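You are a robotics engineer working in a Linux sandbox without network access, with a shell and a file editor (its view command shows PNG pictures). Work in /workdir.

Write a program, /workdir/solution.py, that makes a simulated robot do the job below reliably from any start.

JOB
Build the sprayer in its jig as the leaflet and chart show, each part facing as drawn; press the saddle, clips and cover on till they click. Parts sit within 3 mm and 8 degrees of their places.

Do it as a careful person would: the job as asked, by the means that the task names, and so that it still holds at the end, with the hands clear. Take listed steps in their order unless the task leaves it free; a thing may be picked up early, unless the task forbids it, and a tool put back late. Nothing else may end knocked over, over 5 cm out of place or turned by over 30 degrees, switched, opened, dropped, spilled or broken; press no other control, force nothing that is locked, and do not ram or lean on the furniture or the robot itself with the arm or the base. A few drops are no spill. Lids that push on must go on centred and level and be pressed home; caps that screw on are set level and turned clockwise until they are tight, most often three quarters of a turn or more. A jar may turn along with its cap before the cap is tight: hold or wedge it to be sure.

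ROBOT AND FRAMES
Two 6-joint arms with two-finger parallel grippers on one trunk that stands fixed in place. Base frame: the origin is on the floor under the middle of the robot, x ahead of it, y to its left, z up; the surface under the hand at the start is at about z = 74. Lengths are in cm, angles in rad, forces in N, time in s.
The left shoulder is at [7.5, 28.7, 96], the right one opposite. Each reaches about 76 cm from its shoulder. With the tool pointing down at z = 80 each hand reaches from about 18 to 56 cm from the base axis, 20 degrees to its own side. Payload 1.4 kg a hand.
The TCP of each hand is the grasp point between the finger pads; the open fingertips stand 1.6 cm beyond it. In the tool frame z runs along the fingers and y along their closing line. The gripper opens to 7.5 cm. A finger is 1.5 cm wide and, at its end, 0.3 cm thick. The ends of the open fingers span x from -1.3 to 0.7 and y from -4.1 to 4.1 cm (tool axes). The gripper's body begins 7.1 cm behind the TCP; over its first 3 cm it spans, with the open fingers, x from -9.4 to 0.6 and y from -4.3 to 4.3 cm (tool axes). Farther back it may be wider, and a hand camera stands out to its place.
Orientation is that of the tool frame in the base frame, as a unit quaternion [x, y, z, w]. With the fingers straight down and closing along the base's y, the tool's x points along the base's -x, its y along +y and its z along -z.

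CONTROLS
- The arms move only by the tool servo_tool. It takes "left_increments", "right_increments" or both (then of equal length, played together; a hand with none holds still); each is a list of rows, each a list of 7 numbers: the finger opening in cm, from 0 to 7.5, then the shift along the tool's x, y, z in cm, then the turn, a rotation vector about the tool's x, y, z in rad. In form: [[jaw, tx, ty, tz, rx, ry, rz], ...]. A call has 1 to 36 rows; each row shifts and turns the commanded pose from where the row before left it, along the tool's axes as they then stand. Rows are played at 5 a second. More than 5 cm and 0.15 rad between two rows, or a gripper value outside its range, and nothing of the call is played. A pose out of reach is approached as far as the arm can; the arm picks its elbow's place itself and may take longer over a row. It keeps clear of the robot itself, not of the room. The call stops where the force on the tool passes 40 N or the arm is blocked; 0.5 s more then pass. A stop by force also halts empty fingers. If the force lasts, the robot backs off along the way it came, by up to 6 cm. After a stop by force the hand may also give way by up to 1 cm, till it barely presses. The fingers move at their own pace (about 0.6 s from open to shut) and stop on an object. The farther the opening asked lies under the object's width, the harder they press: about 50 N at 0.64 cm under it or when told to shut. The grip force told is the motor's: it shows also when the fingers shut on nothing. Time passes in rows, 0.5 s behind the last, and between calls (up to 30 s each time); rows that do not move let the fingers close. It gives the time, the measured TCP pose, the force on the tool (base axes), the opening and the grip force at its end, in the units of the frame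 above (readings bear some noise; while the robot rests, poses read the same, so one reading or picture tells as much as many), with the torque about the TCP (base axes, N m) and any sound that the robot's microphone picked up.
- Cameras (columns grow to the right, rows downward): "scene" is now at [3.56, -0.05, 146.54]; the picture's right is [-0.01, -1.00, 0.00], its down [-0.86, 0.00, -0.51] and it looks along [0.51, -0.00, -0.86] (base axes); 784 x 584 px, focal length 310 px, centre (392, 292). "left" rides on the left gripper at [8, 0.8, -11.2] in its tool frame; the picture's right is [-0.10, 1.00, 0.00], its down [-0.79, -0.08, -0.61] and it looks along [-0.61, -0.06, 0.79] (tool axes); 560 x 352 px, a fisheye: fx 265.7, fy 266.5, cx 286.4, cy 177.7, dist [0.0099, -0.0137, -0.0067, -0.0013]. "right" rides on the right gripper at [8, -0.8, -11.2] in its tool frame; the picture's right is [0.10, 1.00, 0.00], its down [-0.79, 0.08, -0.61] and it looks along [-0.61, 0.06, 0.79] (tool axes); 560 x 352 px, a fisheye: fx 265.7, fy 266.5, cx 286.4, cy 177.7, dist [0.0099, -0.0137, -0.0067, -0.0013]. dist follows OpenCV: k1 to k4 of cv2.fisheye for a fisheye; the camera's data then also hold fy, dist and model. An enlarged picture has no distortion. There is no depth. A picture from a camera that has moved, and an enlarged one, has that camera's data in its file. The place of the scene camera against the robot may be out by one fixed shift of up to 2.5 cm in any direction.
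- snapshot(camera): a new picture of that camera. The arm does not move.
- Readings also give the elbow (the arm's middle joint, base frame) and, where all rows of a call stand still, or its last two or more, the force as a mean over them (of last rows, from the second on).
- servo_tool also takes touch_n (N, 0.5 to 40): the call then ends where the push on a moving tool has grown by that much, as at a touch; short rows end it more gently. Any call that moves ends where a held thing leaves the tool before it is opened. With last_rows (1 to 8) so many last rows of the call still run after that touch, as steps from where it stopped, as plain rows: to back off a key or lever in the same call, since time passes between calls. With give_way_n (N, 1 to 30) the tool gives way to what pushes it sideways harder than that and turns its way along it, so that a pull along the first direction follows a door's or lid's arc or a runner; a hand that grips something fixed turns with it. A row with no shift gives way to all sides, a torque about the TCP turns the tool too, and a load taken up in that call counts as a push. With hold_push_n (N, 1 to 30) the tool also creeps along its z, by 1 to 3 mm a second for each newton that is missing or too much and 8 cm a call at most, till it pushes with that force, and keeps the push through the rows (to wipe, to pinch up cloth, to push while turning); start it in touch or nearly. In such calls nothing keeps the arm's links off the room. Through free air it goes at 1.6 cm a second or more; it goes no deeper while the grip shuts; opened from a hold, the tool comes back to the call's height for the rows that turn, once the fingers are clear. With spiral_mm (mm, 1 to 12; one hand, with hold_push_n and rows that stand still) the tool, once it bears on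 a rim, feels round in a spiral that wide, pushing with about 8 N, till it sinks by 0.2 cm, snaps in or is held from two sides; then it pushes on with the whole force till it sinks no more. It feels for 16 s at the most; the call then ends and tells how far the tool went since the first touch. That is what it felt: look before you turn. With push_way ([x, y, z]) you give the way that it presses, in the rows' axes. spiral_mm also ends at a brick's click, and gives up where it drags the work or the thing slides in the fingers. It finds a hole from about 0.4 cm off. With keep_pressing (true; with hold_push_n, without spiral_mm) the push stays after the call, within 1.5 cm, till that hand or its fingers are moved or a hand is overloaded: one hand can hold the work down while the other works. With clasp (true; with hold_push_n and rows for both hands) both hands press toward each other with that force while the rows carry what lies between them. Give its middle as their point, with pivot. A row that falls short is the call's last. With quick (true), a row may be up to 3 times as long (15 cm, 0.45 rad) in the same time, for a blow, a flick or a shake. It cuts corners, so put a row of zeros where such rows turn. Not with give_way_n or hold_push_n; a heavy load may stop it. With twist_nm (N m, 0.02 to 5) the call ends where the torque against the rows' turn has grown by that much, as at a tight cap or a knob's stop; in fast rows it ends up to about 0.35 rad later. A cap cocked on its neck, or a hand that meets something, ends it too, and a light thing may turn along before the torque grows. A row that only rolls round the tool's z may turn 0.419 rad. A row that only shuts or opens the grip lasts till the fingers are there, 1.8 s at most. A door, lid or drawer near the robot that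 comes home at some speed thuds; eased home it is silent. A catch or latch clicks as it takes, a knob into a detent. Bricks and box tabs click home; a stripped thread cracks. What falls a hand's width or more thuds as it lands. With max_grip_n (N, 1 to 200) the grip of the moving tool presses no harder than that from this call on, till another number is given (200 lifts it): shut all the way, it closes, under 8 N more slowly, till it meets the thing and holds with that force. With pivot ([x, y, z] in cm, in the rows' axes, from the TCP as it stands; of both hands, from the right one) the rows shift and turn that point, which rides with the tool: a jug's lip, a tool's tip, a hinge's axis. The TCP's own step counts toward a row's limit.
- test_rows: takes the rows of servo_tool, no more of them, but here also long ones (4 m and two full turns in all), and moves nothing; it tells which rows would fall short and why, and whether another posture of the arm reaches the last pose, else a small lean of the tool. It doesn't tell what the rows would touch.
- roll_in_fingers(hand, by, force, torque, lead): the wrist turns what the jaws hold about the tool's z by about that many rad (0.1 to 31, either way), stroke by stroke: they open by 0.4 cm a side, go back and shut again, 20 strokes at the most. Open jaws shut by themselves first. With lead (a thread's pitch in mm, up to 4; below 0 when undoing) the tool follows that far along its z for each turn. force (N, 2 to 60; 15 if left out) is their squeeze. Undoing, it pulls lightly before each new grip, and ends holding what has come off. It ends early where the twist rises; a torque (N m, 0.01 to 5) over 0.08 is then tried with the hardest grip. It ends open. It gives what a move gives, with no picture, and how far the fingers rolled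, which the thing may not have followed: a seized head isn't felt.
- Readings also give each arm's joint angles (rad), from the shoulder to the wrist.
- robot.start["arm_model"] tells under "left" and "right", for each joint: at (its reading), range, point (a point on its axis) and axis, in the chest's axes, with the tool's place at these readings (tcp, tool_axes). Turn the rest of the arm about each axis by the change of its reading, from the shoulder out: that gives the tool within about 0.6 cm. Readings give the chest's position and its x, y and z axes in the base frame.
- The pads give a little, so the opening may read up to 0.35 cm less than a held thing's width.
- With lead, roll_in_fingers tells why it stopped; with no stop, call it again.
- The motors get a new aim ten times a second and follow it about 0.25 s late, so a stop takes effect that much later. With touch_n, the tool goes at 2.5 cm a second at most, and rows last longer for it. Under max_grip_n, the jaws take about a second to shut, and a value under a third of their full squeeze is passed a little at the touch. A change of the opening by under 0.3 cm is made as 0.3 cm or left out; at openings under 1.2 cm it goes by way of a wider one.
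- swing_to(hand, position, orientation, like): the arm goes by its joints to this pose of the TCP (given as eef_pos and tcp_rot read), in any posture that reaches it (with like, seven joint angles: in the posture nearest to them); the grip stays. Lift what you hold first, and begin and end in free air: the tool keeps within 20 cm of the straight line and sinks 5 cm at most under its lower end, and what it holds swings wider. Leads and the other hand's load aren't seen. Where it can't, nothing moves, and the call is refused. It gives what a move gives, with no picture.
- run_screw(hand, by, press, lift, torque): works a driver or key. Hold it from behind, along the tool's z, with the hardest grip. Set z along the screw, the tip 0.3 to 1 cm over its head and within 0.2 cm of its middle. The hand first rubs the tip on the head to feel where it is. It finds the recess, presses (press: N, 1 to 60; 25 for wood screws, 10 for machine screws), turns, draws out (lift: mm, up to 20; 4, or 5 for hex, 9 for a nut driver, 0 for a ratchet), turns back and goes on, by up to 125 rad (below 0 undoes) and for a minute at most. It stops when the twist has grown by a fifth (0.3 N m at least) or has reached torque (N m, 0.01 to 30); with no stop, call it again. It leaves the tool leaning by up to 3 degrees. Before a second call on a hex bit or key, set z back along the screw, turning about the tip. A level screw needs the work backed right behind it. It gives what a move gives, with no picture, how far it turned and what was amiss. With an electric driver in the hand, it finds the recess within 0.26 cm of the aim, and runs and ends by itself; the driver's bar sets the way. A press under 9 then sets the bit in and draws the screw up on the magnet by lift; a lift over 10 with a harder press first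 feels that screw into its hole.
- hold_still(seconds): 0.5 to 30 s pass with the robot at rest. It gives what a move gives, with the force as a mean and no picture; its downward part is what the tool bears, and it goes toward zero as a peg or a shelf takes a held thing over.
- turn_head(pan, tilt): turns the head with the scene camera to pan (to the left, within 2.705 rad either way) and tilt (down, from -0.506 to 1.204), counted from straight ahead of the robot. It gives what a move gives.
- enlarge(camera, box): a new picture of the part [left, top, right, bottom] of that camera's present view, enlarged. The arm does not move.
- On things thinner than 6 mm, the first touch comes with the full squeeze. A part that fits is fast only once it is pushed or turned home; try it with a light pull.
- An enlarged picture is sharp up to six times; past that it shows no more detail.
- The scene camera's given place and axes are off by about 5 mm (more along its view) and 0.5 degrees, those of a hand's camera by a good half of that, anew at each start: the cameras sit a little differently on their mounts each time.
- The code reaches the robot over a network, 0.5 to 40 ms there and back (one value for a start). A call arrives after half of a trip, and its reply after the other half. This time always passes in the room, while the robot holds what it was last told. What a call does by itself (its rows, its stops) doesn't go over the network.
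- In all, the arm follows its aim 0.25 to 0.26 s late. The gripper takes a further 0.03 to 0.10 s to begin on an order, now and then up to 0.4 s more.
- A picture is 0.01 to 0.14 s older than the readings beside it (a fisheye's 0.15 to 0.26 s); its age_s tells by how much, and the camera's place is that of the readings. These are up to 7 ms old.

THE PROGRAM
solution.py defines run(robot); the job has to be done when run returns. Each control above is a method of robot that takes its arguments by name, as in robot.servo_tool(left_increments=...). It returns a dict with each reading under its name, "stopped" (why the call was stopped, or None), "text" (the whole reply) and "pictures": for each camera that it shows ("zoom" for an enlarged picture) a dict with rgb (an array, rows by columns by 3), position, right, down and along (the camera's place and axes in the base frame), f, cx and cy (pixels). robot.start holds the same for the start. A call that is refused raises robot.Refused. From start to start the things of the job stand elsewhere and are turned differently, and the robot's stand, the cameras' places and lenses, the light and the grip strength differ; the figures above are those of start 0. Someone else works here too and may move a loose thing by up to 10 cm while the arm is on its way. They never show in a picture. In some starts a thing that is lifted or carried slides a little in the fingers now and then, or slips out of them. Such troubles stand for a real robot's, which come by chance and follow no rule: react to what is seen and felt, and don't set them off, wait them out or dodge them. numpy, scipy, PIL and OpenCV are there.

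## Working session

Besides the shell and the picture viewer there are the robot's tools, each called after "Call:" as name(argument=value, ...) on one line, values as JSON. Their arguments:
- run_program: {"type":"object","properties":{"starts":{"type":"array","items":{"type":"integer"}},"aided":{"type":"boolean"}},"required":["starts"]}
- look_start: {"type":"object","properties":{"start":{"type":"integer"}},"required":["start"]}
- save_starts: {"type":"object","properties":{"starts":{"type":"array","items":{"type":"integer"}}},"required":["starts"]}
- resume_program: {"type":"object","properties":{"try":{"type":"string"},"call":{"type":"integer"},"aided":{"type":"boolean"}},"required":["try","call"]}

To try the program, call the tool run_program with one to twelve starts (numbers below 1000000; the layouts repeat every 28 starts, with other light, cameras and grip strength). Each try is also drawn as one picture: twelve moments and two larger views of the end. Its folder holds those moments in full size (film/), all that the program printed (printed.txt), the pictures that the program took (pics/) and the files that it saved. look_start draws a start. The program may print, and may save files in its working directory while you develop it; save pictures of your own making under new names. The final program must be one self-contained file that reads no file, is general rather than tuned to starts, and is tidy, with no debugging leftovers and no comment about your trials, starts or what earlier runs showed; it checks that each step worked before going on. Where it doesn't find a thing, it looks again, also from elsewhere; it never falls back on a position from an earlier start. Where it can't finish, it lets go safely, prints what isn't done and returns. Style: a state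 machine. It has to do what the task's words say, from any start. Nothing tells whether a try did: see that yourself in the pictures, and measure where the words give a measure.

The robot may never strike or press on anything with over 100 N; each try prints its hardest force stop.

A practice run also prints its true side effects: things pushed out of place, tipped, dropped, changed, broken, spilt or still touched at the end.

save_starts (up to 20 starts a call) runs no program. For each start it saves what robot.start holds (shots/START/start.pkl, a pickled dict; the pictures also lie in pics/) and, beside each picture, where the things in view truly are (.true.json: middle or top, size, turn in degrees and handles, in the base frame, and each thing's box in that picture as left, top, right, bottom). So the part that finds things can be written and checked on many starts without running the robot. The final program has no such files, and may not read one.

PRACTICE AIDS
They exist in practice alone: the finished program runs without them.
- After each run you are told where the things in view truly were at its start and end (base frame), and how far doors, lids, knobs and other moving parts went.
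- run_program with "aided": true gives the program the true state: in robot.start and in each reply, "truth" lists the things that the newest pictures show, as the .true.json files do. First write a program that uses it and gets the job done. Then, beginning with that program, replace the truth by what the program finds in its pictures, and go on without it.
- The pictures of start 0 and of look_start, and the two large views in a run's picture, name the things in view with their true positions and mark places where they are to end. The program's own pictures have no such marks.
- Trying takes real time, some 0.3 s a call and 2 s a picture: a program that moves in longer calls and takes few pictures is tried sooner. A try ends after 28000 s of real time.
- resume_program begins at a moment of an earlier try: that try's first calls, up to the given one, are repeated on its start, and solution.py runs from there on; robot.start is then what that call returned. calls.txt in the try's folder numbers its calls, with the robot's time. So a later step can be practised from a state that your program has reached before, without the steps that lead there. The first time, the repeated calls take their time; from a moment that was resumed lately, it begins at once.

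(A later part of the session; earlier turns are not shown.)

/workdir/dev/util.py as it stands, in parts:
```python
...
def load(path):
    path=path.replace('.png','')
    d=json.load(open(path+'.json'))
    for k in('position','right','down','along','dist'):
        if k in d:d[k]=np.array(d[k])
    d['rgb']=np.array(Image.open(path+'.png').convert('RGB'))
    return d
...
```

```bash
cd /workdir; cat src/a_math.py | head -40; echo ......; cat src/g_bench.py
```

```text
"""Builds the mist sprayer in its jig with two arms.

The parts, the jig and the grippers are described by small solid models. Every pose is
measured by fitting these models to the edges in the cameras' pictures. A state machine
takes the leaflet's steps in order: find, plan, pick, (turn over), seat, press, check.
Lengths are in cm, angles in rad, forces in N.
"""
import functools
import itertools
import math
import re
from collections import Counter, namedtuple

import cv2
import numpy as np
from scipy.linalg import block_diag
from scipy.optimize import linprog
from scipy.spatial import ConvexHull
from scipy.spatial.transform import Rotation

# ---------------------------------------------------------------- rigid motions

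EX, EY, EZ = np.eye(3)
DEG = math.pi / 180


def pose(rot=np.eye(3), at=(0, 0, 0)):
    """A 4 x 4 rigid motion, or a stack of them."""
    rot, at = np.asarray(rot), np.asarray(at)
    T = np.zeros(np.broadcast_shapes(rot.shape[:-2], at.shape[:-1]) + (4, 4))
    T[..., :3, :3], T[..., :3, 3], T[..., 3, 3] = rot, at, 1
    return T


def inv(T):
    back = np.swapaxes(T[..., :3, :3], -1, -2)
    return pose(back, -(back @ T[..., :3, 3:])[..., 0])


def apply(T, points):
......


# ---------------------------------------------------------------- what is believed of the bench

ROBOT_FRONT, ROBOT_PLATE_Z = 19.5, 91.0


class Part:
    """One part of the sprayer: where it is, if that is known, and whether it is built in."""

    def __init__(self, name, kind):
        self.name, self.kind, self.solid = name, kind, kind.solid
        self.T, self.last_seen, self.measured, self.confirmed = None, None, False, False
        self.built, self.clicked, self.stays = False, False, False
        self.failures, self.presses = [], []

    def middle(self):
        return apply(self.T, self.solid.middle)

    def lose(self):
        self.T, self.last_seen = None, self.last_seen if self.T is None else self.middle()
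        self.measured = self.confirmed = False


class Bench:
    """The jig, the kitting boards, the parts, and what stands behind them."""

    def __init__(self):
        self.parts = [Part(name, kind) for name, kind in LEAFLET]
        self.shell = self.parts[0]
        self.jig, self.boards = None, {}
        self.scene_camera, self.ghosts = None, []
        self.top, self.walls = None, Relief().height
        self.walls[:round((ROBOT_FRONT - Relief.LOW[0]) / Relief.CELL)] = ROBOT_PLATE_Z

    def seat(self, part):
        """The pose that a part has when it is built in."""
        shell = self.shell.T if self.shell.built else self.jig @ pose(at=SHELL_IN_JIG)
        return shell @ pose(at=SEATS.get(part.name, (0, 0, 0)))

    def rest(self, part):
        """How a part comes to rest in its seat: the jet has only one rib under it, and dips its nose."""
        return self.seat(part) @ JET_DIP if part.kind is JET else self.seat(part)

    def astray(self, part, T):
        """The shift and the turn of a pose from the part's rest; the jet's dip leaves it less room to turn sideways."""
        rest = self.rest(part)
        error = twist_between(rest, part.kind.nearest_twin(T, rest), rest[:3, 3])
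        return error[:3], error[3:] * ((0.6, 0.6, 1.7) if part.kind is JET else 1)

    def things(self, but=()):
        return ([(JIG, self.jig)] * (self.jig is not None) + [(KITTING_BOARDS[side], T) for side, T in self.boards.items()]
                + [(p.solid, p.T) for p in self.parts if p.T is not None and p not in but])

    def backdrop(self, but=()):
        return [(TABLE, pose())] + self.things(but)

    def relief(self, but=(), built=()):
        """The height of everything, with some parts left out and some as if they were built in."""
        relief = Relief(self.things(but) + [(p.solid, self.seat(p)) for p in built])
        np.maximum(relief.height, self.walls, out=relief.height)
        return relief

    def work(self):
        """The jig with all that is built in it, as one solid in the jig's frame."""
        return Solid(JIG.pieces + [piece.placed(inv(self.jig) @ part.T)
                                   for part in self.parts if part.built for piece in part.solid.pieces])

    def follow_shell(self, view):
        """Shifts the shell, and all that is in it, to where a hand's camera sees it in the jig."""
        hand, pivot, fits = view.others[-1], self.shell.T[:3, 3], []
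        for solid, T, info, search in ((SHELL.solid, self.shell.T, spread(0.4, 0.012), 0.8),
                                       (JIG, self.jig, spread((0.2, 0.2, 0.02), (0.001, 0.001, 0.01)), 0.3)):
            view.others = [thing for thing in self.backdrop() if thing[0] is not solid] + [hand]
            fits.append(fit_pose(solid, T, [view], info, 0.25, pivot, search))
            change = T @ inv(fits[-1].T)
            view.T = change @ view.T
        note('SHELL', fits[0].score, fits[1].score, twist_between(self.shell.T, change @ self.shell.T, pivot) / (1, 1, 1, DEG, DEG, DEG))  #dev
        for part in self.parts:
            if part.built and min(fit.score for fit in fits) > 0.45:
                part.T = change @ part.T

    def unseated(self, view):
        """The small parts that count as built in, but which a hand's camera doesn't show in their seats."""
        hand, parts = view.others[-1], []
        for part in self.parts:
            if part.built and not part.kind.large:
                view.others = self.backdrop([part]) + [hand]
                fit = fit_pose(part.solid, part.T, [view], spread((0.3, 0.3, 0.1), (0.03, 0.03, 0.12)), 0.3, search=0.3)
                shift, angle = map(norm, self.astray(part, fit.T))
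                parts += [part] * bool(fit.score < (0.22 if part.kind is CELL else 0.32) or shift > 0.25 or angle > 7 * DEG)
        return parts

    def ground(self):
        """What a small part can come to lie on."""
        plates = [(Solid(KITTING_BOARDS[side].pieces[:1]), T) for side, T in self.boards.items()]
        return Relief([(JIG, self.jig)] + plates + [(p.solid, p.T) for p in self.parts
                                                    if p.T is not None and (p.kind.large or p.built)])

    def on_table(self, points):
        """How far inside the table's free top each point lies."""
        index = np.rint((points[..., :2] - Relief.LOW) / Plan.CELL).astype(int)
        index = np.clip(index, 0, np.array(self.top.shape) - 1)
        return self.top[index[..., 0], index[..., 1]]

    def find_jig(self, view):
        """Finds the jig in the scene camera's view and takes it as the measure of level and height."""
        plan = Plan(view)
        fits = plan.find(JIG, TABLE_Z + PLATE, np.arange(-30, 31, 5) * DEG, np.zeros(plan.table.shape, bool),
                         [(TABLE, pose())], spread((2, 2, 1.5), (0.01, 0.01, 0.06)))
        if not fits or fits[0].score < 0.4:
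            return False
        seen = fits[0].T
        jig = moved(seen, np.r_[0, 0, 0, rotvec(aligning(seen[:3, 2], EZ))], view.T[:3, 3])
        self.jig = shifted(jig, EZ * (TABLE_Z + PLATE - jig[2, 3]))
        self.scene_camera = inv(seen) @ view.T
        return True

    def find_large(self, view):
        """Finds the loose large things and the free part of the table's top."""
        plan = Plan(view)
        self.boards = {}
        loose = [p for p in self.parts if p.kind.large and not p.built]
        for part in loose:
            part.T = None
        taken = plan.cover(np.zeros(plan.table.shape, np.uint8), JIG, self.jig)

        def best_fits(solid):
            fits = plan.find(solid, TABLE_Z - solid.lo[2], np.arange(0, 360, 6) * DEG, taken,
                             self.backdrop(), spread((1.5, 1.5, 0.3), (0.03, 0.03, 0.06)))
            return [fit._replace(T=settled(solid, fit.T, view.T[:3, 3], Relief())) for fit in fits[:1] if fit.score > 0.55]

        for part in loose[::-1]:
            for fit in best_fits(part.solid):
                part.T = fit.T
                plan.cover(taken, part.solid, fit.T)
        for _ in KITTING_BOARDS:
            options = [(fit, side) for side, solid in KITTING_BOARDS.items() if side not in self.boards for fit in best_fits(solid)]
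            if options:
                fit, side = max(options, key=lambda option: option[0].score)
                level = pose(aligning(fit.T[:3, 2], EZ) @ fit.T[:3, :3], (*fit.T[:2, 3], TABLE_Z + 0.8))
                self.boards[side] = fit_pose(KITTING_BOARDS[side], level, [view.around(level[:3, 3], 16)],
                                             spread((1, 1, 0.01), (1e-3, 1e-3, 0.03))).T
                plan.cover(taken, KITTING_BOARDS[side], fit.T)
        if self.top is None:
            self.outline(plan.table | (taken > 0), plan)

    def find_fallen(self, view, part):
        """Looks for a large part that doesn't lie flat on the table: where it juts out over it, and on the jig."""
        plan, yaws = Plan(view, TABLE_Z + 4), np.arange(0, 360, 10) * DEG
        taken = (self.top < 0).astype(np.uint8)
        for solid, T in self.things():
            plan.cover(taken, solid, T)
        view.others = self.backdrop()
        starts = plan.guesses(part.solid, plan.level, yaws, taken, 20, True) + list(self.jig @ pose(rz(yaws)))
        fit = find_fallen(part.kind, starts, view, self.ground())
        note('FALLEN', fit.score, fit.T[:3, 3], angle_between(fit.T[:3, 2], EZ) / DEG)  #dev
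        part.T = fit.T if fit.score > 0.5 else None

    def outline(self, free, plan):
        """Takes the free top from a map of it; what borders on it at the back is kept clear of."""
        free = cv2.morphologyEx(free.astype(np.uint8), cv2.MORPH_CLOSE, np.ones((5, 5)))
        free = cv2.morphologyEx(free, cv2.MORPH_OPEN, np.ones((7, 7)))
        edge = max(cv2.findContours(free, cv2.RETR_EXTERNAL, cv2.CHAIN_APPROX_SIMPLE)[0], key=cv2.contourArea)
        free = cv2.drawContours(np.zeros_like(free), [edge], -1, 1, cv2.FILLED)
        free = cv2.morphologyEx(free, cv2.MORPH_CLOSE, np.ones((17, 17)))
        inside, outside = (cv2.distanceTransform(mask, cv2.DIST_L2, 3) * plan.CELL for mask in (free, 1 - free))
        behind = outside * (plan.x[:, None] > 55)
        self.top = inside - outside - 10 * behind
        walls = (TABLE_Z + np.minimum(4 * behind, 30)).astype(np.float32)
        self.walls = np.maximum(self.walls, cv2.resize(walls, self.walls.shape[::-1]))

    def find_small(self, view, parts):
        """Looks for these lost small parts in a view, on the table and then along its edge."""
        view.others = self.backdrop()
        slots = {kind: self.boards[side] @ pose(at=place) for kind, (side, place) in SLOTS.items() if side in self.boards}
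        for where in (lambda points: self.on_table(points) > 0, lambda points: abs(self.on_table(points) + 1) < 1.5):
            parts = [part for part in parts if part.T is None]
            known = [(p.solid, p.T) for p in self.parts if p.T is not None and not p.kind.large]
            found = find_parts([part.kind for part in parts], view, self.ground(), where, known, self.ghosts, slots)
            for part, seen in zip(parts, found):
                part.T = seen and seen.T

    def survey(self, view):
        """Finds the loose things in the scene camera's view; parts that are still where they were are kept."""
        view.T = self.jig @ self.scene_camera
        self.find_large(view)
        small = [p for p in self.parts if not p.kind.large and not p.built and not p.measured]
        for part in small:
            if part.T is not None:
                close = view.around(part.T[:3, 3], 2 * part.kind.reach + 1)
                close.others = self.backdrop([part])
                if fit_pose(part.solid, part.T, [close], spread(0.4, 0.03), 0.3, search=0.8, most=300).score < 0.5:
                    part.lose()
        for part in self.parts:
            if part.kind.large and part.T is None:
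                self.find_fallen(view, part)
        self.find_small(view, [part for part in small if part.T is None])

    def dismiss(self, part):
        """Forgets where a part was believed to be, and trusts the like of that sighting less."""
        self.ghosts.append((part.kind, part.T[:3, 3]))
        part.lose()

    def in_shell(self, part):
        """Whether a part lies in or on the shell in the jig."""
        if part is self.shell or not self.shell.built:
            return False
        points = apply(part.T, part.solid.corners if part.kind.large else part.kind.weight_at[None])
        return any((Relief([(SHELL.solid, self.shell.T)]).under(points, 0.2) > TABLE_Z) & (points[:, 2] > TABLE_Z + 2.5))
```

```bash
cd /workdir; cp solution.py dev/final_049.py; md5sum solution.py; grep -c "#dev" solution.py
```

```text
b629fdb63b26b3c97c25d5a70f42d39e  solution.py
0
```

Call:
run_program(starts=[148,149,150,151,152,153,154,155,156,157,158,159])

```text
start 148: the program ran to its end; ended at 1684 s after 1204 calls; force stops 0; side effects: none; picture: runs/049_start148/film.png
truly, at the start (base frame, cm): lower shell middle [55.7, 37.9, 75.8], turned -87.0 degrees; pump motor middle [33.4, 17.8, 75.3], turned -105.0 degrees; water pump middle [58.2, 21.5, 75.9], turned -109.0 degrees; inline filter middle [53.9, 12.9, 75.9], turned -108.0 degrees; inlet valve middle [36.4, 55.2, 75.0], turned -167.0 degrees; lamp board middle [36.1, 41.4, 76.4], turned -91.0 degrees; brass jet middle [29.6, 40.6, 74.8], turned -131.0 degrees; battery cell middle [33.4, -33.8, 75.7], turned 101.0 degrees; control board middle [37.7, -20.8, 76.1], turned -89.0 degrees; charging board middle [40.5, -26.9, 76.1], turned -89.0 degrees; trigger switch middle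 [53.3, -8.9, 75.1], turned -144.0 degrees; motor saddle middle [42.2, 2.1, 75.6], turned -178.0 degrees; cell clip middle [57.7, 0.6, 75.6], turned 175.0 degrees; cell clip middle [35.3, -38.6, 75.2], turned -141.0 degrees; vented cover middle [54.5, -28.3, 75.3], turned -89.0 degrees; kitting board middle [37.8, -25.4, 75.0], turned -89.0 degrees
truly, at the end (base frame, cm): lower shell middle [50.8, 6.9, 77.3], turned -90.0 degrees; pump motor middle [56.8, 13.2, 78.0], turned -91.0 degrees; water pump middle [56.7, 8.7, 78.1], turned -90.0 degrees; inline filter middle [56.7, 4.6, 78.0], turned -90.0 degrees; inlet valve middle [56.0, 0.9, 78.2], turned -91.0 degrees; lamp board middle [56.7, -1.1, 78.0], turned -90.0 degrees; brass jet middle [56.6, -2.8, 77.9], turned -90.0 degrees; battery cell middle [47.5, 14.4, 78.2], turned -90.0 degrees; control board middle [47.7, 7.9, 78.0], turned -90.0 degrees; charging board middle [42.6, 11.7, 78.0], turned -90.0 degrees; trigger switch middle [52.9, 10.9, 78.3], turned -90.0 degrees; motor saddle middle [56.8, 13.6, 78.6], turned -90.0 degrees; cell clip middle [46.0, 14.5, 78.5], turned 89.0 degrees; vented cover middle [50.8, 7.0, 79.3], turned -91.0 degrees; kitting board middle [38.7, 38.8, 75.0], turned -91.0 degrees; kitting board middle [37.8, -25.5, 75.0], turned -89.0 degrees
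The sprayer is built.

start 149: the program ran to its end; ended at 1266 s after 861 calls; force stops 0; side effects: none; picture: runs/049_start149/film.png
truly, at the start (base frame, cm): lower shell middle [62.2, 39.6, 75.8], turned -99.0 degrees; pump motor middle [44.8, 29.2, 76.1], turned -57.0 degrees; water pump middle [35.8, 42.5, 75.3], turned -7.0 degrees; inline filter middle [36.8, 51.2, 74.9], turned -84.0 degrees; inlet valve middle [33.8, 30.3, 75.0], turned -148.0 degrees; lamp board middle [41.3, 44.4, 76.4], turned -91.0 degrees; brass jet middle [45.3, 22.2, 74.8], turned -158.0 degrees; battery cell middle [46.3, -41.8, 74.9], turned 98.0 degrees; control board middle [43.0, -19.0, 76.1], turned -91.0 degrees; charging board middle [45.5, -25.3, 76.1], turned -91.0 degrees; trigger switch middle [37.3, -7.2, 75.1], turned -179.0 degrees; motor saddle middle [71.6, 16.5, 74.6], turned 83.0 degrees; cell clip middle [56.2, 8.2, 75.6], turned 147.0 degrees; cell clip middle [37.1, -3.6, 74.6], turned -169.0 degrees; vented cover middle [60.8, -23.3, 75.3], turned -97.0 degrees; kitting board middle [42.9, -23.7, 75.0], turned -91.0 degrees
truly, at the end (base frame, cm): lower shell middle [55.9, 7.0, 77.3], turned -90.0 degrees; pump motor middle [62.0, 13.3, 78.0], turned -91.0 degrees; water pump middle [61.9, 8.8, 78.1], turned -90.0 degrees; inline filter middle [61.8, 4.7, 78.0], turned -90.0 degrees; inlet valve middle [61.1, 1.0, 78.2], turned -92.0 degrees; lamp board middle [61.9, -1.0, 78.0], turned -90.0 degrees; brass jet middle [61.9, -2.8, 77.9], turned -90.0 degrees; battery cell middle [52.7, 14.5, 78.2], turned -90.0 degrees; control board middle [52.9, 8.0, 78.0], turned -90.0 degrees; charging board middle [47.8, 11.8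, 78.0], turned -91.0 degrees; trigger switch middle [58.1, 11.0, 78.3], turned -91.0 degrees; motor saddle middle [62.0, 13.7, 78.6], turned -90.0 degrees; cell clip middle [51.2, 14.5, 78.5], turned 90.0 degrees; vented cover middle [55.9, 7.0, 79.3], turned -90.0 degrees; kitting board middle [43.9, 41.7, 75.0], turned -91.0 degrees; parts bin middle [0.0, -93.0, 91.0], turned 180.0 degrees
The sprayer is built.

start 150: the program ran to its end; ended at 1763 s after 1276 calls; force stops 0; side effects: none; picture: runs/049_start150/film.png
truly, at the start (base frame, cm): lower shell middle [59.5, 35.4, 75.8], turned -99.0 degrees; pump motor middle [34.3, 12.6, 75.3], turned 162.0 degrees; water pump middle [61.8, 12.9, 76.3], turned -81.0 degrees; inline filter middle [47.3, 51.3, 74.9], turned -13.0 degrees; inlet valve middle [38.3, 54.9, 75.0], turned 13.0 degrees; lamp board middle [34.9, 33.5, 76.4], turned -88.0 degrees; brass jet middle [46.5, -1.3, 75.8], turned 129.0 degrees; battery cell middle [61.5, 1.8, 75.9], turned -134.0 degrees; control board middle [39.5, -26.7, 76.1], turned -92.0 degrees; charging board middle [41.9, -32.9, 76.1], turned -92.0 degrees; trigger switch middle [34.1, -33.0, 75.9], turned 160.0 degrees; motor saddle middle [66.8, 9.9, 74.6], turned -148.0 degrees; cell clip middle [52.3, -24.2, 74.6], turned 50.0 degrees; cell clip middle [36.7, -13.5, 74.6], turned 171.0 degrees; vented cover middle [58.5, -40.2, 75.3], turned 95.0 degrees; kitting board middle [37.6, 31.1, 75.0], turned -88.0 degrees
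truly, at the end (base frame, cm): lower shell middle [50.8, 1.9, 77.3], turned -91.0 degrees; pump motor middle [56.9, 8.2, 78.0], turned -91.0 degrees; water pump middle [56.8, 3.7, 78.1], turned -90.0 degrees; inline filter middle [56.8, -0.5, 78.0], turned -90.0 degrees; inlet valve middle [56.0, -4.2, 78.2], turned -90.0 degrees; lamp board middle [56.7, -6.1, 78.0], turned -91.0 degrees; brass jet middle [56.7, -7.9, 77.9], turned -87.0 degrees; control board middle [47.8, 2.9, 78.0], turned -91.0 degrees; charging board middle [42.6, 6.8, 78.0], turned -91.0 degrees; trigger switch middle [53.0, 5.9, 78.3], turned 89.0 degrees; motor saddle middle [56.9, 8.6, 78.6], turned 89.0 degrees; cell clip middle [46.1, 9.5, 78.5], turned 90.0 degrees; cell clip middle [49.1, 9.5, 78.5], turned 89.0 degrees; vented cover middle [50.8, 1.9, 79.3], turned -90.0 degrees; kitting board middle [37.6, 31.1, 75.0], turned -88.0 degrees; kitting board middle [39.3, -31.3, 75.0], turned -92.0 degrees
The sprayer is built.

start 151: the program ran to its end; ended at 1405 s after 987 calls; force stops 0; side effects: none; picture: runs/049_start151/film.png
truly, at the start (base frame, cm): lower shell middle [70.7, 31.7, 75.8], turned -84.0 degrees; pump motor middle [43.1, 12.9, 75.3], turned -114.0 degrees; water pump middle [53.4, 34.4, 76.1], turned 125.0 degrees; inline filter middle [52.4, 15.7, 75.6], turned -88.0 degrees; inlet valve middle [50.2, 49.0, 75.0], turned -107.0 degrees; lamp board middle [45.7, 35.0, 76.4], turned -90.0 degrees; brass jet middle [56.5, -1.1, 75.8], turned -39.0 degrees; battery cell middle [44.4, 4.5, 74.9], turned 110.0 degrees; control board middle [51.5, -28.7, 76.1], turned -93.0 degrees; charging board middle [53.8, -34.9, 76.1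], turned -93.0 degrees; trigger switch middle [40.5, -10.7, 75.1], turned 115.0 degrees; motor saddle middle [40.6, 22.3, 74.6], turned 10.0 degrees; cell clip middle [45.3, -12.3, 74.6], turned 105.0 degrees; cell clip middle [68.2, -16.2, 74.6], turned 149.0 degrees; vented cover middle [70.0, -41.1, 75.3], turned -92.0 degrees; kitting board middle [48.3, 32.5, 75.0], turned -90.0 degrees
truly, at the end (base frame, cm): lower shell middle [61.0, 2.0, 77.3], turned -90.0 degrees; pump motor middle [67.0, 8.3, 78.0], turned -90.0 degrees; water pump middle [66.9, 3.7, 78.1], turned -90.0 degrees; inlet valve middle [66.2, -4.1, 78.2], turned -90.0 degrees; lamp board middle [66.9, -6.0, 78.0], turned -91.0 degrees; brass jet middle [67.0, -7.8, 77.9], turned -91.0 degrees; battery cell middle [57.7, 9.5, 78.2], turned -90.0 degrees; control board middle [57.9, 2.9, 78.0], turned -90.0 degrees; charging board middle [52.8, 6.7, 78.0], turned -91.0 degrees; trigger switch middle [63.1, 5.9, 78.3], turned 90.0 degrees; motor saddle middle [67.0, 8.6, 78.6], turned -91.0 degrees; cell clip middle [59.2, 9.5, 78.5], turned 90.0 degrees; cell clip middle [56.2, 9.5, 78.5], turned 92.0 degrees; vented cover middle [61.0, 1.9, 79.3], turned -90.0 degrees; kitting board middle [48.3, 32.5, 75.0], turned -90.0 degrees; kitting board middle [51.3, -33.3, 75.0], turned -93.0 degrees
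The sprayer is built.

start 152: the program ran to its end; ended at 1596 s after 1106 calls; force stops 0; side effects: none; picture: runs/049_start152/film.png
truly, at the start (base frame, cm): lower shell middle [63.3, 32.0, 75.8], turned -91.0 degrees; pump motor middle [45.7, 53.0, 75.8], turned -115.0 degrees; water pump middle [38.5, 4.8, 75.3], turned -97.0 degrees; inline filter middle [40.6, 15.5, 74.9], turned 132.0 degrees; inlet valve middle [45.1, 21.1, 75.0], turned -68.0 degrees; lamp board middle [41.5, 41.8, 76.4], turned -92.0 degrees; brass jet middle [66.3, 51.5, 74.8], turned 66.0 degrees; battery cell middle [52.6, 1.4, 75.9], turned -23.0 degrees; control board middle [44.4, -19.2, 76.1], turned -93.0 degrees; charging board middle [46.6, -25.5, 76.1], turned -93.0 degrees; trigger switch middle [37.9, -15.5, 75.5], turned -3.0 degrees; motor saddle middle [63.6, 17.0, 75.6], turned 40.0 degrees; cell clip middle [49.8, -33.4, 75.0], turned -92.0 degrees; cell clip middle [39.4, -44.4, 74.6], turned 144.0 degrees; vented cover middle [62.2, -25.3, 75.3], turned -91.0 degrees; kitting board middle [44.1, -23.9, 75.0], turned -93.0 degrees
truly, at the end (base frame, cm): lower shell middle [55.7, 6.9, 77.3], turned -91.0 degrees; pump motor middle [61.7, 13.3, 78.0], turned -91.0 degrees; water pump middle [61.7, 8.7, 78.1], turned -90.0 degrees; inline filter middle [61.6, 4.6, 78.0], turned 90.0 degrees; inlet valve middle [60.9, 0.9, 78.2], turned -91.0 degrees; lamp board middle [61.6, -1.0, 78.0], turned -90.0 degrees; control board middle [52.7, 7.9, 78.0], turned -90.0 degrees; charging board middle [47.5, 11.7, 78.0], turned -91.0 degrees; trigger switch middle [57.9, 10.9, 78.3], turned 89.0 degrees; motor saddle middle [61.8,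 13.6, 78.6], turned -91.0 degrees; cell clip middle [54.0, 14.5, 78.5], turned -88.0 degrees; cell clip middle [51.0, 14.5, 78.5], turned 90.0 degrees; vented cover middle [55.7, 7.0, 79.3], turned -91.0 degrees; kitting board middle [44.0, 39.3, 75.0], turned -92.0 degrees
The sprayer is built.

start 153: the program ran to its end; ended at 1322 s after 932 calls; force stops 0; side effects: none; picture: runs/049_start153/film.png
truly, at the start (base frame, cm): lower shell middle [57.6, 34.3, 75.8], turned -88.0 degrees; pump motor middle [34.1, 48.5, 75.3], turned 104.0 degrees; water pump middle [67.0, 4.7, 75.3], turned 141.0 degrees; inline filter middle [45.2, 8.1, 75.9], turned -51.0 degrees; inlet valve middle [43.5, 45.5, 75.0], turned 27.0 degrees; lamp board middle [37.0, 31.7, 76.4], turned -89.0 degrees; brass jet middle [52.0, 5.7, 75.8], turned -9.0 degrees; battery cell middle [49.2, -2.9, 75.9], turned 81.0 degrees; control board middle [37.2, -23.1, 76.1], turned -81.0 degrees; charging board middle [40.7, -28.8, 76.1], turned -81.0 degrees; trigger switch middle [42.0, -44.2, 75.1], turned 147.0 degrees; motor saddle middle [33.0, 12.5, 74.6], turned -131.0 degrees; cell clip middle [55.1, -15.4, 74.6], turned 63.0 degrees; cell clip middle [34.4, -49.0, 74.6], turned -97.0 degrees; vented cover middle [56.6, -33.0, 75.3], turned 92.0 degrees; kitting board middle [39.7, 29.3, 75.0], turned -89.0 degrees
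truly, at the end (base frame, cm): lower shell middle [50.9, 2.0, 77.3], turned -90.0 degrees; pump motor middle [57.0, 8.3, 78.0], turned -90.0 degrees; water pump middle [56.9, 3.8, 78.1], turned -91.0 degrees; inline filter middle [56.9, -0.4, 78.0], turned -90.0 degrees; inlet valve middle [56.1, -4.1, 78.2], turned -90.0 degrees; lamp board middle [56.9, -6.0, 78.0], turned -91.0 degrees; brass jet middle [56.8, -7.8, 77.9], turned -90.0 degrees; control board middle [47.9, 3.0, 78.0], turned -90.0 degrees; charging board middle [42.8, 6.8, 78.0], turned -90.0 degrees; trigger switch middle [53.1, 6.0, 78.3], turned 89.0 degrees; motor saddle middle [57.0, 8.6, 78.6], turned 91.0 degrees; cell clip middle [46.2, 9.5, 78.5], turned 91.0 degrees; cell clip middle [49.2, 9.5, 78.5], turned 90.0 degrees; vented cover middle [50.9, 2.0, 79.3], turned -90.0 degrees; kitting board middle [39.7, 29.3, 75.0], turned -89.0 degrees; kitting board middle [37.7, -27.7, 75.0], turned -82.0 degrees
The sprayer is built.

start 154: the program ran to its end; ended at 1203 s after 866 calls; force stops 0; side effects: none; picture: runs/049_start154/film.png
truly, at the start (base frame, cm): lower shell middle [57.2, 40.8, 75.8], turned -89.0 degrees; pump motor middle [37.6, 25.9, 75.3], turned -165.0 degrees; water pump middle [49.9, 18.7, 76.3], turned 36.0 degrees; inline filter middle [35.0, 7.6, 74.9], turned 47.0 degrees; inlet valve middle [28.0, 39.9, 75.0], turned -32.0 degrees; lamp board middle [35.7, 45.0, 76.4], turned -90.0 degrees; brass jet middle [31.0, 34.3, 74.8], turned 140.0 degrees; battery cell middle [31.9, -33.7, 75.3], turned 151.0 degrees; control board middle [38.3, -13.8, 76.1], turned -90.0 degrees; charging board middle [40.9, -20.0, 76.1],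 turned -90.0 degrees; trigger switch middle [61.1, -5.1, 75.1], turned -160.0 degrees; motor saddle middle [31.5, 25.3, 74.6], turned 120.0 degrees; cell clip middle [34.9, 0.3, 74.6], turned -130.0 degrees; cell clip middle [34.5, -6.9, 75.4], turned 147.0 degrees; vented cover middle [59.0, -22.0, 75.3], turned -71.0 degrees; kitting board middle [38.3, 42.5, 75.0], turned -90.0 degrees
truly, at the end (base frame, cm): lower shell middle [50.8, 11.9, 77.3], turned -90.0 degrees; pump motor middle [56.8, 18.3, 78.0], turned -90.0 degrees; water pump middle [56.7, 13.7, 78.1], turned -91.0 degrees; inline filter middle [56.7, 9.6, 78.0], turned 90.0 degrees; inlet valve middle [56.0, 5.9, 78.2], turned -90.0 degrees; lamp board middle [56.7, 3.9, 78.0], turned -91.0 degrees; brass jet middle [56.8, 2.2, 77.9], turned -90.0 degrees; battery cell middle [47.5, 19.4, 78.2], turned -90.0 degrees; control board middle [47.8, 12.9, 78.0], turned -90.0 degrees; charging board middle [42.6, 16.7, 78.0], turned -90.0 degrees; motor saddle middle [56.8, 18.6, 78.6], turned 90.0 degrees; cell clip middle [49.1, 19.4, 78.5], turned 90.0 degrees; cell clip middle [46.1, 19.5, 78.5], turned 90.0 degrees; vented cover middle [50.8, 12.0, 79.3], turned -91.0 degrees; kitting board middle [38.3, 42.5, 75.0], turned -90.0 degrees
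The sprayer is built.

start 155: the program ran to its end; ended at 1339 s after 939 calls; force stops 0; side effects: none; picture: runs/049_start155/film.png
truly, at the start (base frame, cm): lower shell middle [69.7, 24.9, 75.8], turned -93.0 degrees; pump motor middle [41.0, 39.4, 75.3], turned -107.0 degrees; water pump middle [43.8, -3.4, 75.3], turned 163.0 degrees; inline filter middle [42.6, 25.4, 75.4], turned 166.0 degrees; inlet valve middle [65.3, 2.3, 76.0], turned -89.0 degrees; lamp board middle [46.3, 31.5, 76.4], turned -88.0 degrees; brass jet middle [42.7, 1.2, 74.8], turned 23.0 degrees; battery cell middle [49.0, -19.2, 74.9], turned 82.0 degrees; control board middle [48.3, -28.8, 76.1], turned -90.0 degrees; charging board middle [50.9, -35.0, 76.1], turned -90.0 degrees; trigger switch middle [42.3, -18.3, 75.1], turned -163.0 degrees; motor saddle middle [57.2, -8.5, 75.6], turned -13.0 degrees; cell clip middle [57.4, -55.4, 74.6], turned -147.0 degrees; cell clip middle [39.5, -39.7, 74.6], turned -81.0 degrees; vented cover middle [68.9, -31.5, 75.3], turned -173.0 degrees; kitting board middle [48.3, -33.5, 75.0], turned -90.0 degrees
truly, at the end (base frame, cm): lower shell middle [60.9, -3.0, 77.3], turned -91.0 degrees; pump motor middle [67.0, 3.2, 78.0], turned -91.0 degrees; water pump middle [67.0, -1.3, 78.1], turned -91.0 degrees; inline filter middle [66.9, -5.4, 78.0], turned 89.0 degrees; inlet valve middle [66.1, -9.1, 78.2], turned -91.0 degrees; lamp board middle [66.8, -11.0, 78.0], turned -91.0 degrees; brass jet middle [66.8, -12.8, 77.9], turned -90.0 degrees; battery cell middle [57.8, 4.5, 78.2], turned -91.0 degrees; control board middle [57.9, -2.1, 78.0], turned -91.0 degrees; charging board middle [52.8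, 1.8, 78.0], turned -91.0 degrees; trigger switch middle [63.1, 0.9, 78.3], turned -92.0 degrees; cell clip middle [56.2, 4.5, 78.5], turned 89.0 degrees; cell clip middle [59.2, 4.5, 78.5], turned 90.0 degrees; vented cover middle [60.9, -3.0, 79.3], turned -91.0 degrees; kitting board middle [48.2, -33.5, 75.0], turned -90.0 degrees
The sprayer is built.

start 156: the program ran to its end; ended at 1677 s after 1193 calls; force stops 0; side effects: none; picture: runs/049_start156/film.png
truly, at the start (base frame, cm): lower shell middle [66.3, 29.5, 75.8], turned -90.0 degrees; pump motor middle [50.4, 41.5, 75.8], turned -112.0 degrees; water pump middle [73.4, 6.8, 75.9], turned 41.0 degrees; inline filter middle [44.6, 47.7, 74.9], turned 67.0 degrees; inlet valve middle [52.6, 20.1, 75.8], turned -110.0 degrees; lamp board middle [45.7, 30.0, 76.4], turned -90.0 degrees; brass jet middle [69.1, 14.9, 74.8], turned 54.0 degrees; battery cell middle [43.9, -12.7, 74.9], turned -115.0 degrees; control board middle [48.3, -28.8, 76.1], turned -90.0 degrees; charging board middle [50.9, -35.0, 76.1], turned -90.0 degrees; trigger switch middle [54.8, -34.4, 75.1], turned 115.0 degrees; motor saddle middle [44.4, 7.8, 74.6], turned 128.0 degrees; cell clip middle [49.1, -54.1, 74.6], turned 102.0 degrees; cell clip middle [56.4, -6.3, 75.6], turned -88.0 degrees; vented cover middle [66.3, -34.0, 75.3], turned -90.0 degrees; kitting board middle [48.3, -33.5, 75.0], turned -90.0 degrees
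truly, at the end (base frame, cm): lower shell middle [60.7, -3.0, 77.3], turned -91.0 degrees; pump motor middle [66.8, 3.2, 78.0], turned -90.0 degrees; inline filter middle [66.7, -5.4, 78.0], turned -90.0 degrees; battery cell middle [57.5, 4.5, 78.2], turned -91.0 degrees; control board middle [57.7, -2.1, 78.0], turned -90.0 degrees; charging board middle [52.5, 1.7, 78.0], turned -91.0 degrees; trigger switch middle [62.9, 0.9, 78.3], turned 90.0 degrees; motor saddle middle [66.8, 3.6, 78.6], turned -92.0 degrees; cell clip middle [56.0, 4.5, 78.5], turned 88.0 degrees; cell clip middle [59.0, 4.5, 78.5], turned 89.0 degrees; vented cover middle [60.8, -3.0, 79.4], turned -91.0 degrees; kitting board middle [48.2, -33.5, 75.0], turned -90.0 degrees
The sprayer is built.

start 157: the program ran to its end; ended at 1523 s after 1075 calls; force stops 0; side effects: none; picture: runs/049_start157/film.png
truly, at the start (base frame, cm): lower shell middle [51.4, 27.0, 75.8], turned -90.0 degrees; pump motor middle [28.6, 40.6, 76.1], turned 115.0 degrees; water pump middle [43.0, 1.7, 76.3], turned 168.0 degrees; inline filter middle [37.0, 25.3, 75.7], turned -148.0 degrees; inlet valve middle [27.9, 9.4, 75.0], turned 140.0 degrees; lamp board middle [30.1, 33.6, 76.4], turned -98.0 degrees; brass jet middle [48.0, 11.3, 74.8], turned -57.0 degrees; battery cell middle [29.8, -8.3, 74.9], turned 175.0 degrees; control board middle [33.3, -28.8, 76.1], turned -90.0 degrees; charging board middle [36.0, -35.0, 76.1], turned -90.0 degrees; trigger switch middle [36.7, -45.6, 75.9], turned -102.0 degrees; motor saddle middle [47.7, -7.4, 75.6], turned 62.0 degrees; cell clip middle [32.0, -48.9, 74.6], turned 169.0 degrees; cell clip middle [27.5, -16.0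, 74.6], turned 74.0 degrees; vented cover middle [52.5, -30.5, 75.3], turned -94.0 degrees; kitting board middle [32.3, 30.7, 75.0], turned -98.0 degrees
truly, at the end (base frame, cm): lower shell middle [45.8, -3.0, 77.3], turned -90.0 degrees; pump motor middle [51.8, 3.3, 78.0], turned -90.0 degrees; water pump middle [51.7, -1.3, 78.1], turned -90.0 degrees; inline filter middle [51.8, -5.4, 78.0], turned -91.0 degrees; inlet valve middle [51.0, -9.0, 78.2], turned -91.0 degrees; lamp board middle [51.7, -11.0, 78.0], turned -90.0 degrees; brass jet middle [51.6, -12.8, 77.9], turned -90.0 degrees; battery cell middle [42.5, 4.5, 78.2], turned -90.0 degrees; control board middle [42.7, -2.0, 78.0], turned -90.0 degrees; charging board middle [37.6, 1.7, 78.0], turned -90.0 degrees; trigger switch middle [47.9, 1.0, 78.3], turned 90.0 degrees; motor saddle middle [51.8, 3.7, 78.6], turned 89.0 degrees; cell clip middle [44.1, 4.5, 78.5], turned -90.0 degrees; cell clip middle [41.1, 4.5, 78.5], turned -90.0 degrees; vented cover middle [45.8, -3.0, 79.3], turned -91.0 degrees; kitting board middle [33.3, -33.3, 75.0], turned -90.0 degrees
The sprayer is built.

start 158: the program ran to its end; ended at 1314 s after 926 calls; force stops 0; side effects: none; picture: runs/049_start158/film.png
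truly, at the start (base frame, cm): lower shell middle [67.0, 38.9, 75.8], turned -99.0 degrees; pump motor middle [48.2, 29.8, 76.1], turned -67.0 degrees; water pump middle [58.8, 10.4, 76.3], turned -56.0 degrees; inline filter middle [37.5, 2.6, 74.9], turned 63.0 degrees; inlet valve middle [46.1, 58.0, 75.0], turned -39.0 degrees; lamp board middle [40.7, 40.0, 76.4], turned -90.0 degrees; brass jet middle [35.5, 33.9, 74.8], turned 127.0 degrees; battery cell middle [59.1, 2.9, 75.9], turned -59.0 degrees; control board middle [43.3, -18.8, 76.1], turned -90.0 degrees; charging board middle [45.9, -25.0, 76.1], turned -90.0 degrees; trigger switch middle [50.5, -7.1, 75.7], turned -100.0 degrees; motor saddle middle [62.9, 16.8, 75.6], turned 40.0 degrees; cell clip middle [34.9, -27.3, 74.6], turned -157.0 degrees; cell clip middle [35.8, -3.0, 74.6], turned 114.0 degrees; vented cover middle [67.0, -20.5, 75.3], turned -88.0 degrees; kitting board middle [43.3, 37.5, 75.0], turned -90.0 degrees
truly, at the end (base frame, cm): lower shell middle [56.0, 7.1, 77.3], turned -90.0 degrees; pump motor middle [62.0, 13.5, 78.0], turned -90.0 degrees; water pump middle [62.0, 8.9, 78.1], turned -90.0 degrees; inline filter middle [62.0, 4.8, 78.0], turned 90.0 degrees; inlet valve middle [61.2, 1.1, 78.2], turned -91.0 degrees; lamp board middle [61.9, -0.9, 78.0], turned -90.0 degrees; brass jet middle [61.9, -2.7, 77.9], turned -85.0 degrees; battery cell middle [52.7, 14.5, 78.2], turned -90.0 degrees; control board middle [53.0, 8.0, 78.0], turned -90.0 degrees; charging board middle [47.8, 11.8, 78.0], turned -90.0 degrees; trigger switch middle [58.1, 11.1, 78.3], turned -90.0 degrees; motor saddle middle [62.0, 13.8, 78.6], turned -91.0 degrees; cell clip middle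 [51.2, 14.6, 78.5], turned 90.0 degrees; cell clip middle [54.2, 14.6, 78.5], turned 89.0 degrees; vented cover middle [56.0, 7.1, 79.3], turned -90.0 degrees; kitting board middle [43.3, 37.5, 75.0], turned -90.0 degrees
The sprayer is built.

start 159: the program ran to its end; ended at 1416 s after 977 calls; force stops 0; side effects: none; picture: runs/049_start159/film.png
truly, at the start (base frame, cm): lower shell middle [56.1, 41.6, 75.8], turned -105.0 degrees; pump motor middle [40.2, 49.8, 76.1], turned -94.0 degrees; water pump middle [45.6, 12.1, 76.3], turned 31.0 degrees; inline filter middle [67.2, 22.0, 74.9], turned 57.0 degrees; inlet valve middle [31.6, 21.0, 75.0], turned 18.0 degrees; lamp board middle [34.5, 40.3, 76.4], turned -91.0 degrees; brass jet middle [38.4, 36.4, 75.6], turned -90.0 degrees; battery cell middle [33.6, 12.7, 74.9], turned -115.0 degrees; control board middle [36.7, -21.3, 76.1], turned -82.0 degrees; charging board middle [40.1, -27.0, 76.1], turned -82.0 degrees; trigger switch middle [57.6, -3.7, 76.1], turned 173.0 degrees; motor saddle middle [40.7, 24.5, 75.2], turned -88.0 degrees; cell clip middle [51.2, 7.1, 75.6], turned -126.0 degrees; cell clip middle [34.1, -2.9, 74.6], turned 137.0 degrees; vented cover middle [59.0, -23.0, 75.3], turned -89.0 degrees; kitting board middle [37.1, 37.8, 75.0], turned -91.0 degrees
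truly, at the end (base frame, cm): lower shell middle [50.7, 6.9, 77.3], turned -91.0 degrees; pump motor middle [56.8, 13.2, 78.0], turned -91.0 degrees; water pump middle [56.7, 8.6, 78.1], turned -91.0 degrees; inline filter middle [56.6, 4.5, 78.0], turned 89.0 degrees; inlet valve middle [55.9, 0.8, 78.2], turned -90.0 degrees; lamp board middle [56.6, -1.1, 78.0], turned -91.0 degrees; brass jet middle [56.5, -2.9, 77.9], turned -90.0 degrees; battery cell middle [47.5, 14.4, 78.2], turned -91.0 degrees; control board middle [47.7, 7.9, 78.0], turned -91.0 degrees; charging board middle [42.5, 11.7, 78.0], turned -91.0 degrees; motor saddle middle [56.8, 13.6, 78.6], turned 89.0 degrees; cell clip middle [49.0, 14.4, 78.5], turned 90.0 degrees; vented cover middle [50.7, 6.9, 79.3], turned -90.0 degrees; kitting board middle [37.1, 37.8, 75.0], turned -91.0 degrees; kitting board middle [37.3, -25.9, 75.0], turned -82.0 degrees
The sprayer is built.
```

```bash
cd /workdir; md5sum solution.py; for d in runs/049_*; do echo $d $(cat $d/printed.txt | tr '\n' ' ') pics $(ls $d/pics/*.png | wc -l) left_tool $(grep -c "left the tool" $d/calls.txt) snaps $(grep -c snap $d/calls.txt) thud $(grep -c thud $d/calls.txt); done; ls runs/049_start158; tail -5 runs/049_start158/calls.txt | cut -c1-200; cat dev/cs.py; cat dev/pq.py; cat dev/m_jet.py
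```

```text
b629fdb63b26b3c97c25d5a70f42d39e  solution.py
runs/049_start148 The sprayer is built. pics 315 left_tool 0 snaps 5 thud 0
runs/049_start149 The sprayer is built. pics 255 left_tool 0 snaps 2 thud 0
runs/049_start150 The sprayer is built. pics 347 left_tool 0 snaps 4 thud 0
runs/049_start151 The sprayer is built. pics 271 left_tool 0 snaps 2 thud 0
runs/049_start152 The sprayer is built. pics 296 left_tool 0 snaps 2 thud 0
runs/049_start153 The sprayer is built. pics 274 left_tool 0 snaps 3 thud 0
runs/049_start154 The sprayer is built. pics 255 left_tool 0 snaps 2 thud 0
runs/049_start155 The sprayer is built. pics 277 left_tool 0 snaps 3 thud 0
runs/049_start156 The sprayer is built. pics 333 left_tool 0 snaps 6 thud 0
runs/049_start157 The sprayer is built. pics 282 left_tool 0 snaps 2 thud 0
runs/049_start158 The sprayer is built. pics 265 left_tool 0 snaps 3 thud 0
runs/049_start159 The sprayer is built. pics 294 left_tool 0 snaps 3 thud 0
calls.txt
film
film.png
pics
printed.txt
solution.py
922 1304.7 s servo_tool
923 1304.7 s enlarge
924 1309.4 s servo_tool
925 1309.4 s enlarge
926 1314.5 s servo_tool
# contact sheet of a run's pictures: cs.py run from to cols px [step]
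import sys,glob,cv2,numpy as np,json
run,a,b,cols,px=sys.argv[1],*map(int,sys.argv[2:6]);step=int(sys.argv[6]) if len(sys.argv)>6 else 1
d=glob.glob('/workdir/runs/%s*'%run)[0]
calls=[l.split() for l in open(d+'/calls.txt')]
pc=[c for c in calls if c[3] in('enlarge','snapshot')]
fs=sorted((f for f in glob.glob(d+'/pics/*.png') if '/000_' not in f),key=lambda f:int(f.split('/')[-1].split('_')[0]))
print(len(pc),len(fs))
ims=[]
for f in fs:
    n=int(f.split('/')[-1].split('_')[0])
    if a<=n<=b:
        j=json.load(open(f[:-4]+'.json'))
        if j['position'][2]>130: continue
        im=cv2.imread(f);im=cv2.resize(im,(px,int(px*im.shape[0]/im.shape[1])),interpolation=cv2.INTER_AREA)
        c=np.zeros((px,px,3),np.uint8);c[:min(px,len(im))]=im[:px]
        t=[x[1] for x in calls if int(x[0])==n]
        cv2.putText(c,'%d t%s'%(n,t[0].split('.')[0] if t else ''),(2,12),0,.42,(0,255,255),1);ims.append(c)
ims=ims[::step]
while len(ims)%cols: ims.append(ims[0]*0)
cv2.imwrite('/tmp/a.png',np.vstack([np.hstack(ims[i:i+cols]) for i in range(0,len(ims),cols)]))
print(len(ims))
# poses and joints at a run's pictures
from lib import *
import sys
run,a,b=sys.argv[1],int(sys.argv[2]),int(sys.argv[3])
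d=glob.glob('/workdir/runs/%s*'%run)[0]
calls=[l.split() for l in open(d+'/calls.txt')]
pc=[c for c in calls if c[3] in('enlarge','snapshot')]
fs=sorted((f for f in glob.glob(d+'/pics/*.json') if '/000_' not in f and 'true' not in f),key=lambda f:int(f.split('/')[-1].split('_')[0]))
for c,f in zip(pc,fs):
    n=int(f.split('/')[-1].split('_')[0]);j=json.load(open(f))
    if a<=n<=b and j['position'][2]<130:
        # enlarged views are turned toward the box: recover the mount by trying both sides
        C=pose(np.array([j['right'],j['down'],j['along']]).T,j['position'])
        out=[]
        for side in(1,-1):
            T=C@inv(camera_mount(side));q,s=inverse(side,T)
            if s>-1: out.append('%s %s q=%s'%('LR'[side<0],desc(side,T),q.round(2)))
        print(n,'call',c[0],c[1],' | '.join(out))
import glob,re,sys
for f in sorted(glob.glob('/workdir/runs/0[34]*_start*/log.txt')):
    run=f.split('/')[-2]
    if run<sys.argv[1]: continue
    L=open(f).read().split('\n');cur=None;mv='';out=[];st=''
    for l in L:
        m=re.match(r'\d+ t=\d+ real=\d+ (\w+) (.*)',l)
        if m:
            st,cur=m.groups()
            if cur=='brass jet' and st in('pinch','press','let_go'): out.append('|'+st)
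            continue
        if cur!='brass jet': continue
        m=re.match(r'\s+([LR]) (w\S+) .*-> \[.*\] (t\d+ az\S+ r\S+) \S+ (seat|aside)',l)
        if m: out.append('|'+' '.join(m.groups()))
        m=re.match(r'\s+inserted rise (\S+) (.*)',l)
        if m: out.append('rise '+m[1]+' '+m[2])
        m=re.match(r'\s+\d+ placed0 \S+ \[(.*?)\] \[(.*?)\]',l)
        if m:
            v=[float(x) for x in m[2].split()];s='(%.0f,%.0f)'%(v[0],v[2])
            if out and out[-1].startswith('('): out[-1]=s
            else: out.append(s)
    if out: print(run.replace('_start','_'),' '.join(out)[:230])
```

```bash
cd /workdir; cat > dev/insp.py <<'E'
# the view of the filled shell before the cover goes on
import sys,glob,json,cv2,numpy as np
out=[]
for s in sys.argv[2:]:
    d=glob.glob('/workdir/runs/%s_start%s'%(sys.argv[1],s))[0]
    fs=sorted((f for f in glob.glob(d+'/pics/*.json') if '/000_' not in f and 'true' not in f),key=lambda f:int(f.split('/')[-1].split('_')[0]))
    rows=[]
    for f in fs[-45:]:
        j=json.load(open(f));p=np.array(j['position']);a=np.array(j['along'])
        if p[2]>130 or a[2]>-0.3: continue
        t=(78-p[2])/a[2];im=cv2.imread(f[:-5]+'.png')
        rows.append((f,t,t*im.shape[1]/2/j['f'],p+t*a))
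    big=[r for r in rows if r[1]>23 and r[2]>11 and abs(r[3][1]-rows[-1][3][1])<5]
    print(s,[(r[0].split('/')[-1],round(r[1]),round(r[2])) for r in big])
    im=cv2.imread(big[0][0][:-5]+'.png');im=cv2.resize(im,(650,int(650*im.shape[0]/im.shape[1])),interpolation=cv2.INTER_AREA)
    c=np.zeros((520,650,3),np.uint8);o=max(0,(len(im)-520)//2);im=im[o:o+520];c[:len(im)]=im
    cv2.putText(c,s,(4,20),0,.7,(0,255,255),2);out.append(c)
while len(out)%2: out.append(out[0]*0)
cv2.imwrite('/tmp/a.png',np.vstack([np.hstack(out[i:i+2]) for i in range(0,len(out),2)]))
E
python3 dev/insp.py 049 152 156 155 159
```

```text
152 [('988_zoom.json', 23, 16), ('1045_zoom.json', 30, 23), ('1061_zoom.json', 36, 26), ('1067_zoom.json', 33, 27), ('1077_zoom.json', 37, 30), ('1146_zoom.json', 31, 18), ('1162_zoom.json', 34, 20)]
156 [('1251_zoom.json', 32, 19)]
155 [('933_zoom.json', 28, 16), ('995_zoom.json', 32, 19)]
159 [('955_zoom.json', 25, 20), ('968_zoom.json', 26, 21), ('973_zoom.json', 28, 16), ('996_zoom.json', 33, 24), ('1003_zoom.json', 24, 17), ('1016_zoom.json', 34, 25), ('1019_zoom.json', 31, 18), ('1033_zoom.json', 34, 20)]
```

View /tmp/a.png

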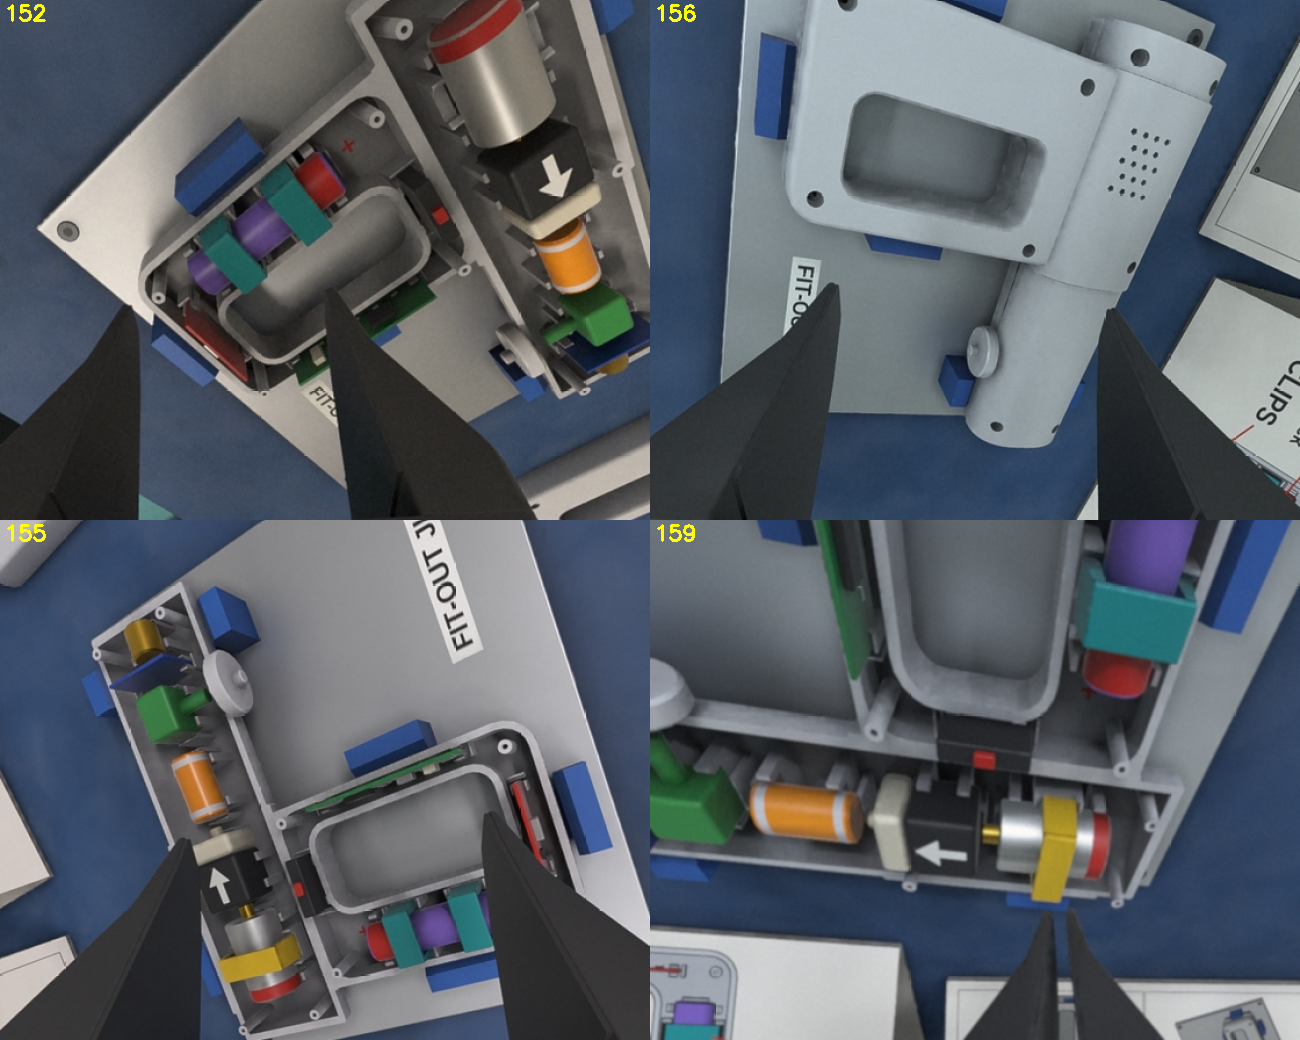

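```bash
cd /workdir; sed -i 's/fs\[-45:\]/fs[-110:]/; s/big=\[r for r in rows if .*/big=[r for r in rows if 25.5<r[1]<30 and 14.5<r[2]<17.5 and abs(r[3][1]-rows[-1][3][1])<7][::-1]/' dev/insp.py; python3 dev/insp.py 049 152 156 150 153; cp /tmp/a.png /tmp/b.png;  python3 dev/insp.py 049 148 149 151 154;  cp /tmp/a.png /tmp/c.png
```

```text
152 []
148 []Traceback (most recent call last):
  File "/workdir/dev/insp.py", line 15, in <module>
    im=cv2.imread(big[0][0][:-5]+'.png');im=cv2.resize(im,(650,int(650*im.shape[0]/im.shape[1])),interpolation=cv2.INTER_AREA)
                  ~~~^^^
IndexError: list index out of range
Traceback (most recent call last):
  File "/workdir/dev/insp.py", line 15, in <module>
    im=cv2.imread(big[0][0][:-5]+'.png');im=cv2.resize(im,(650,int(650*im.shape[0]/im.shape[1])),interpolation=cv2.INTER_AREA)
                  ~~~^^^
IndexError: list index out of range
```

View /tmp/b.png

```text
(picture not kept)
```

View /tmp/c.png

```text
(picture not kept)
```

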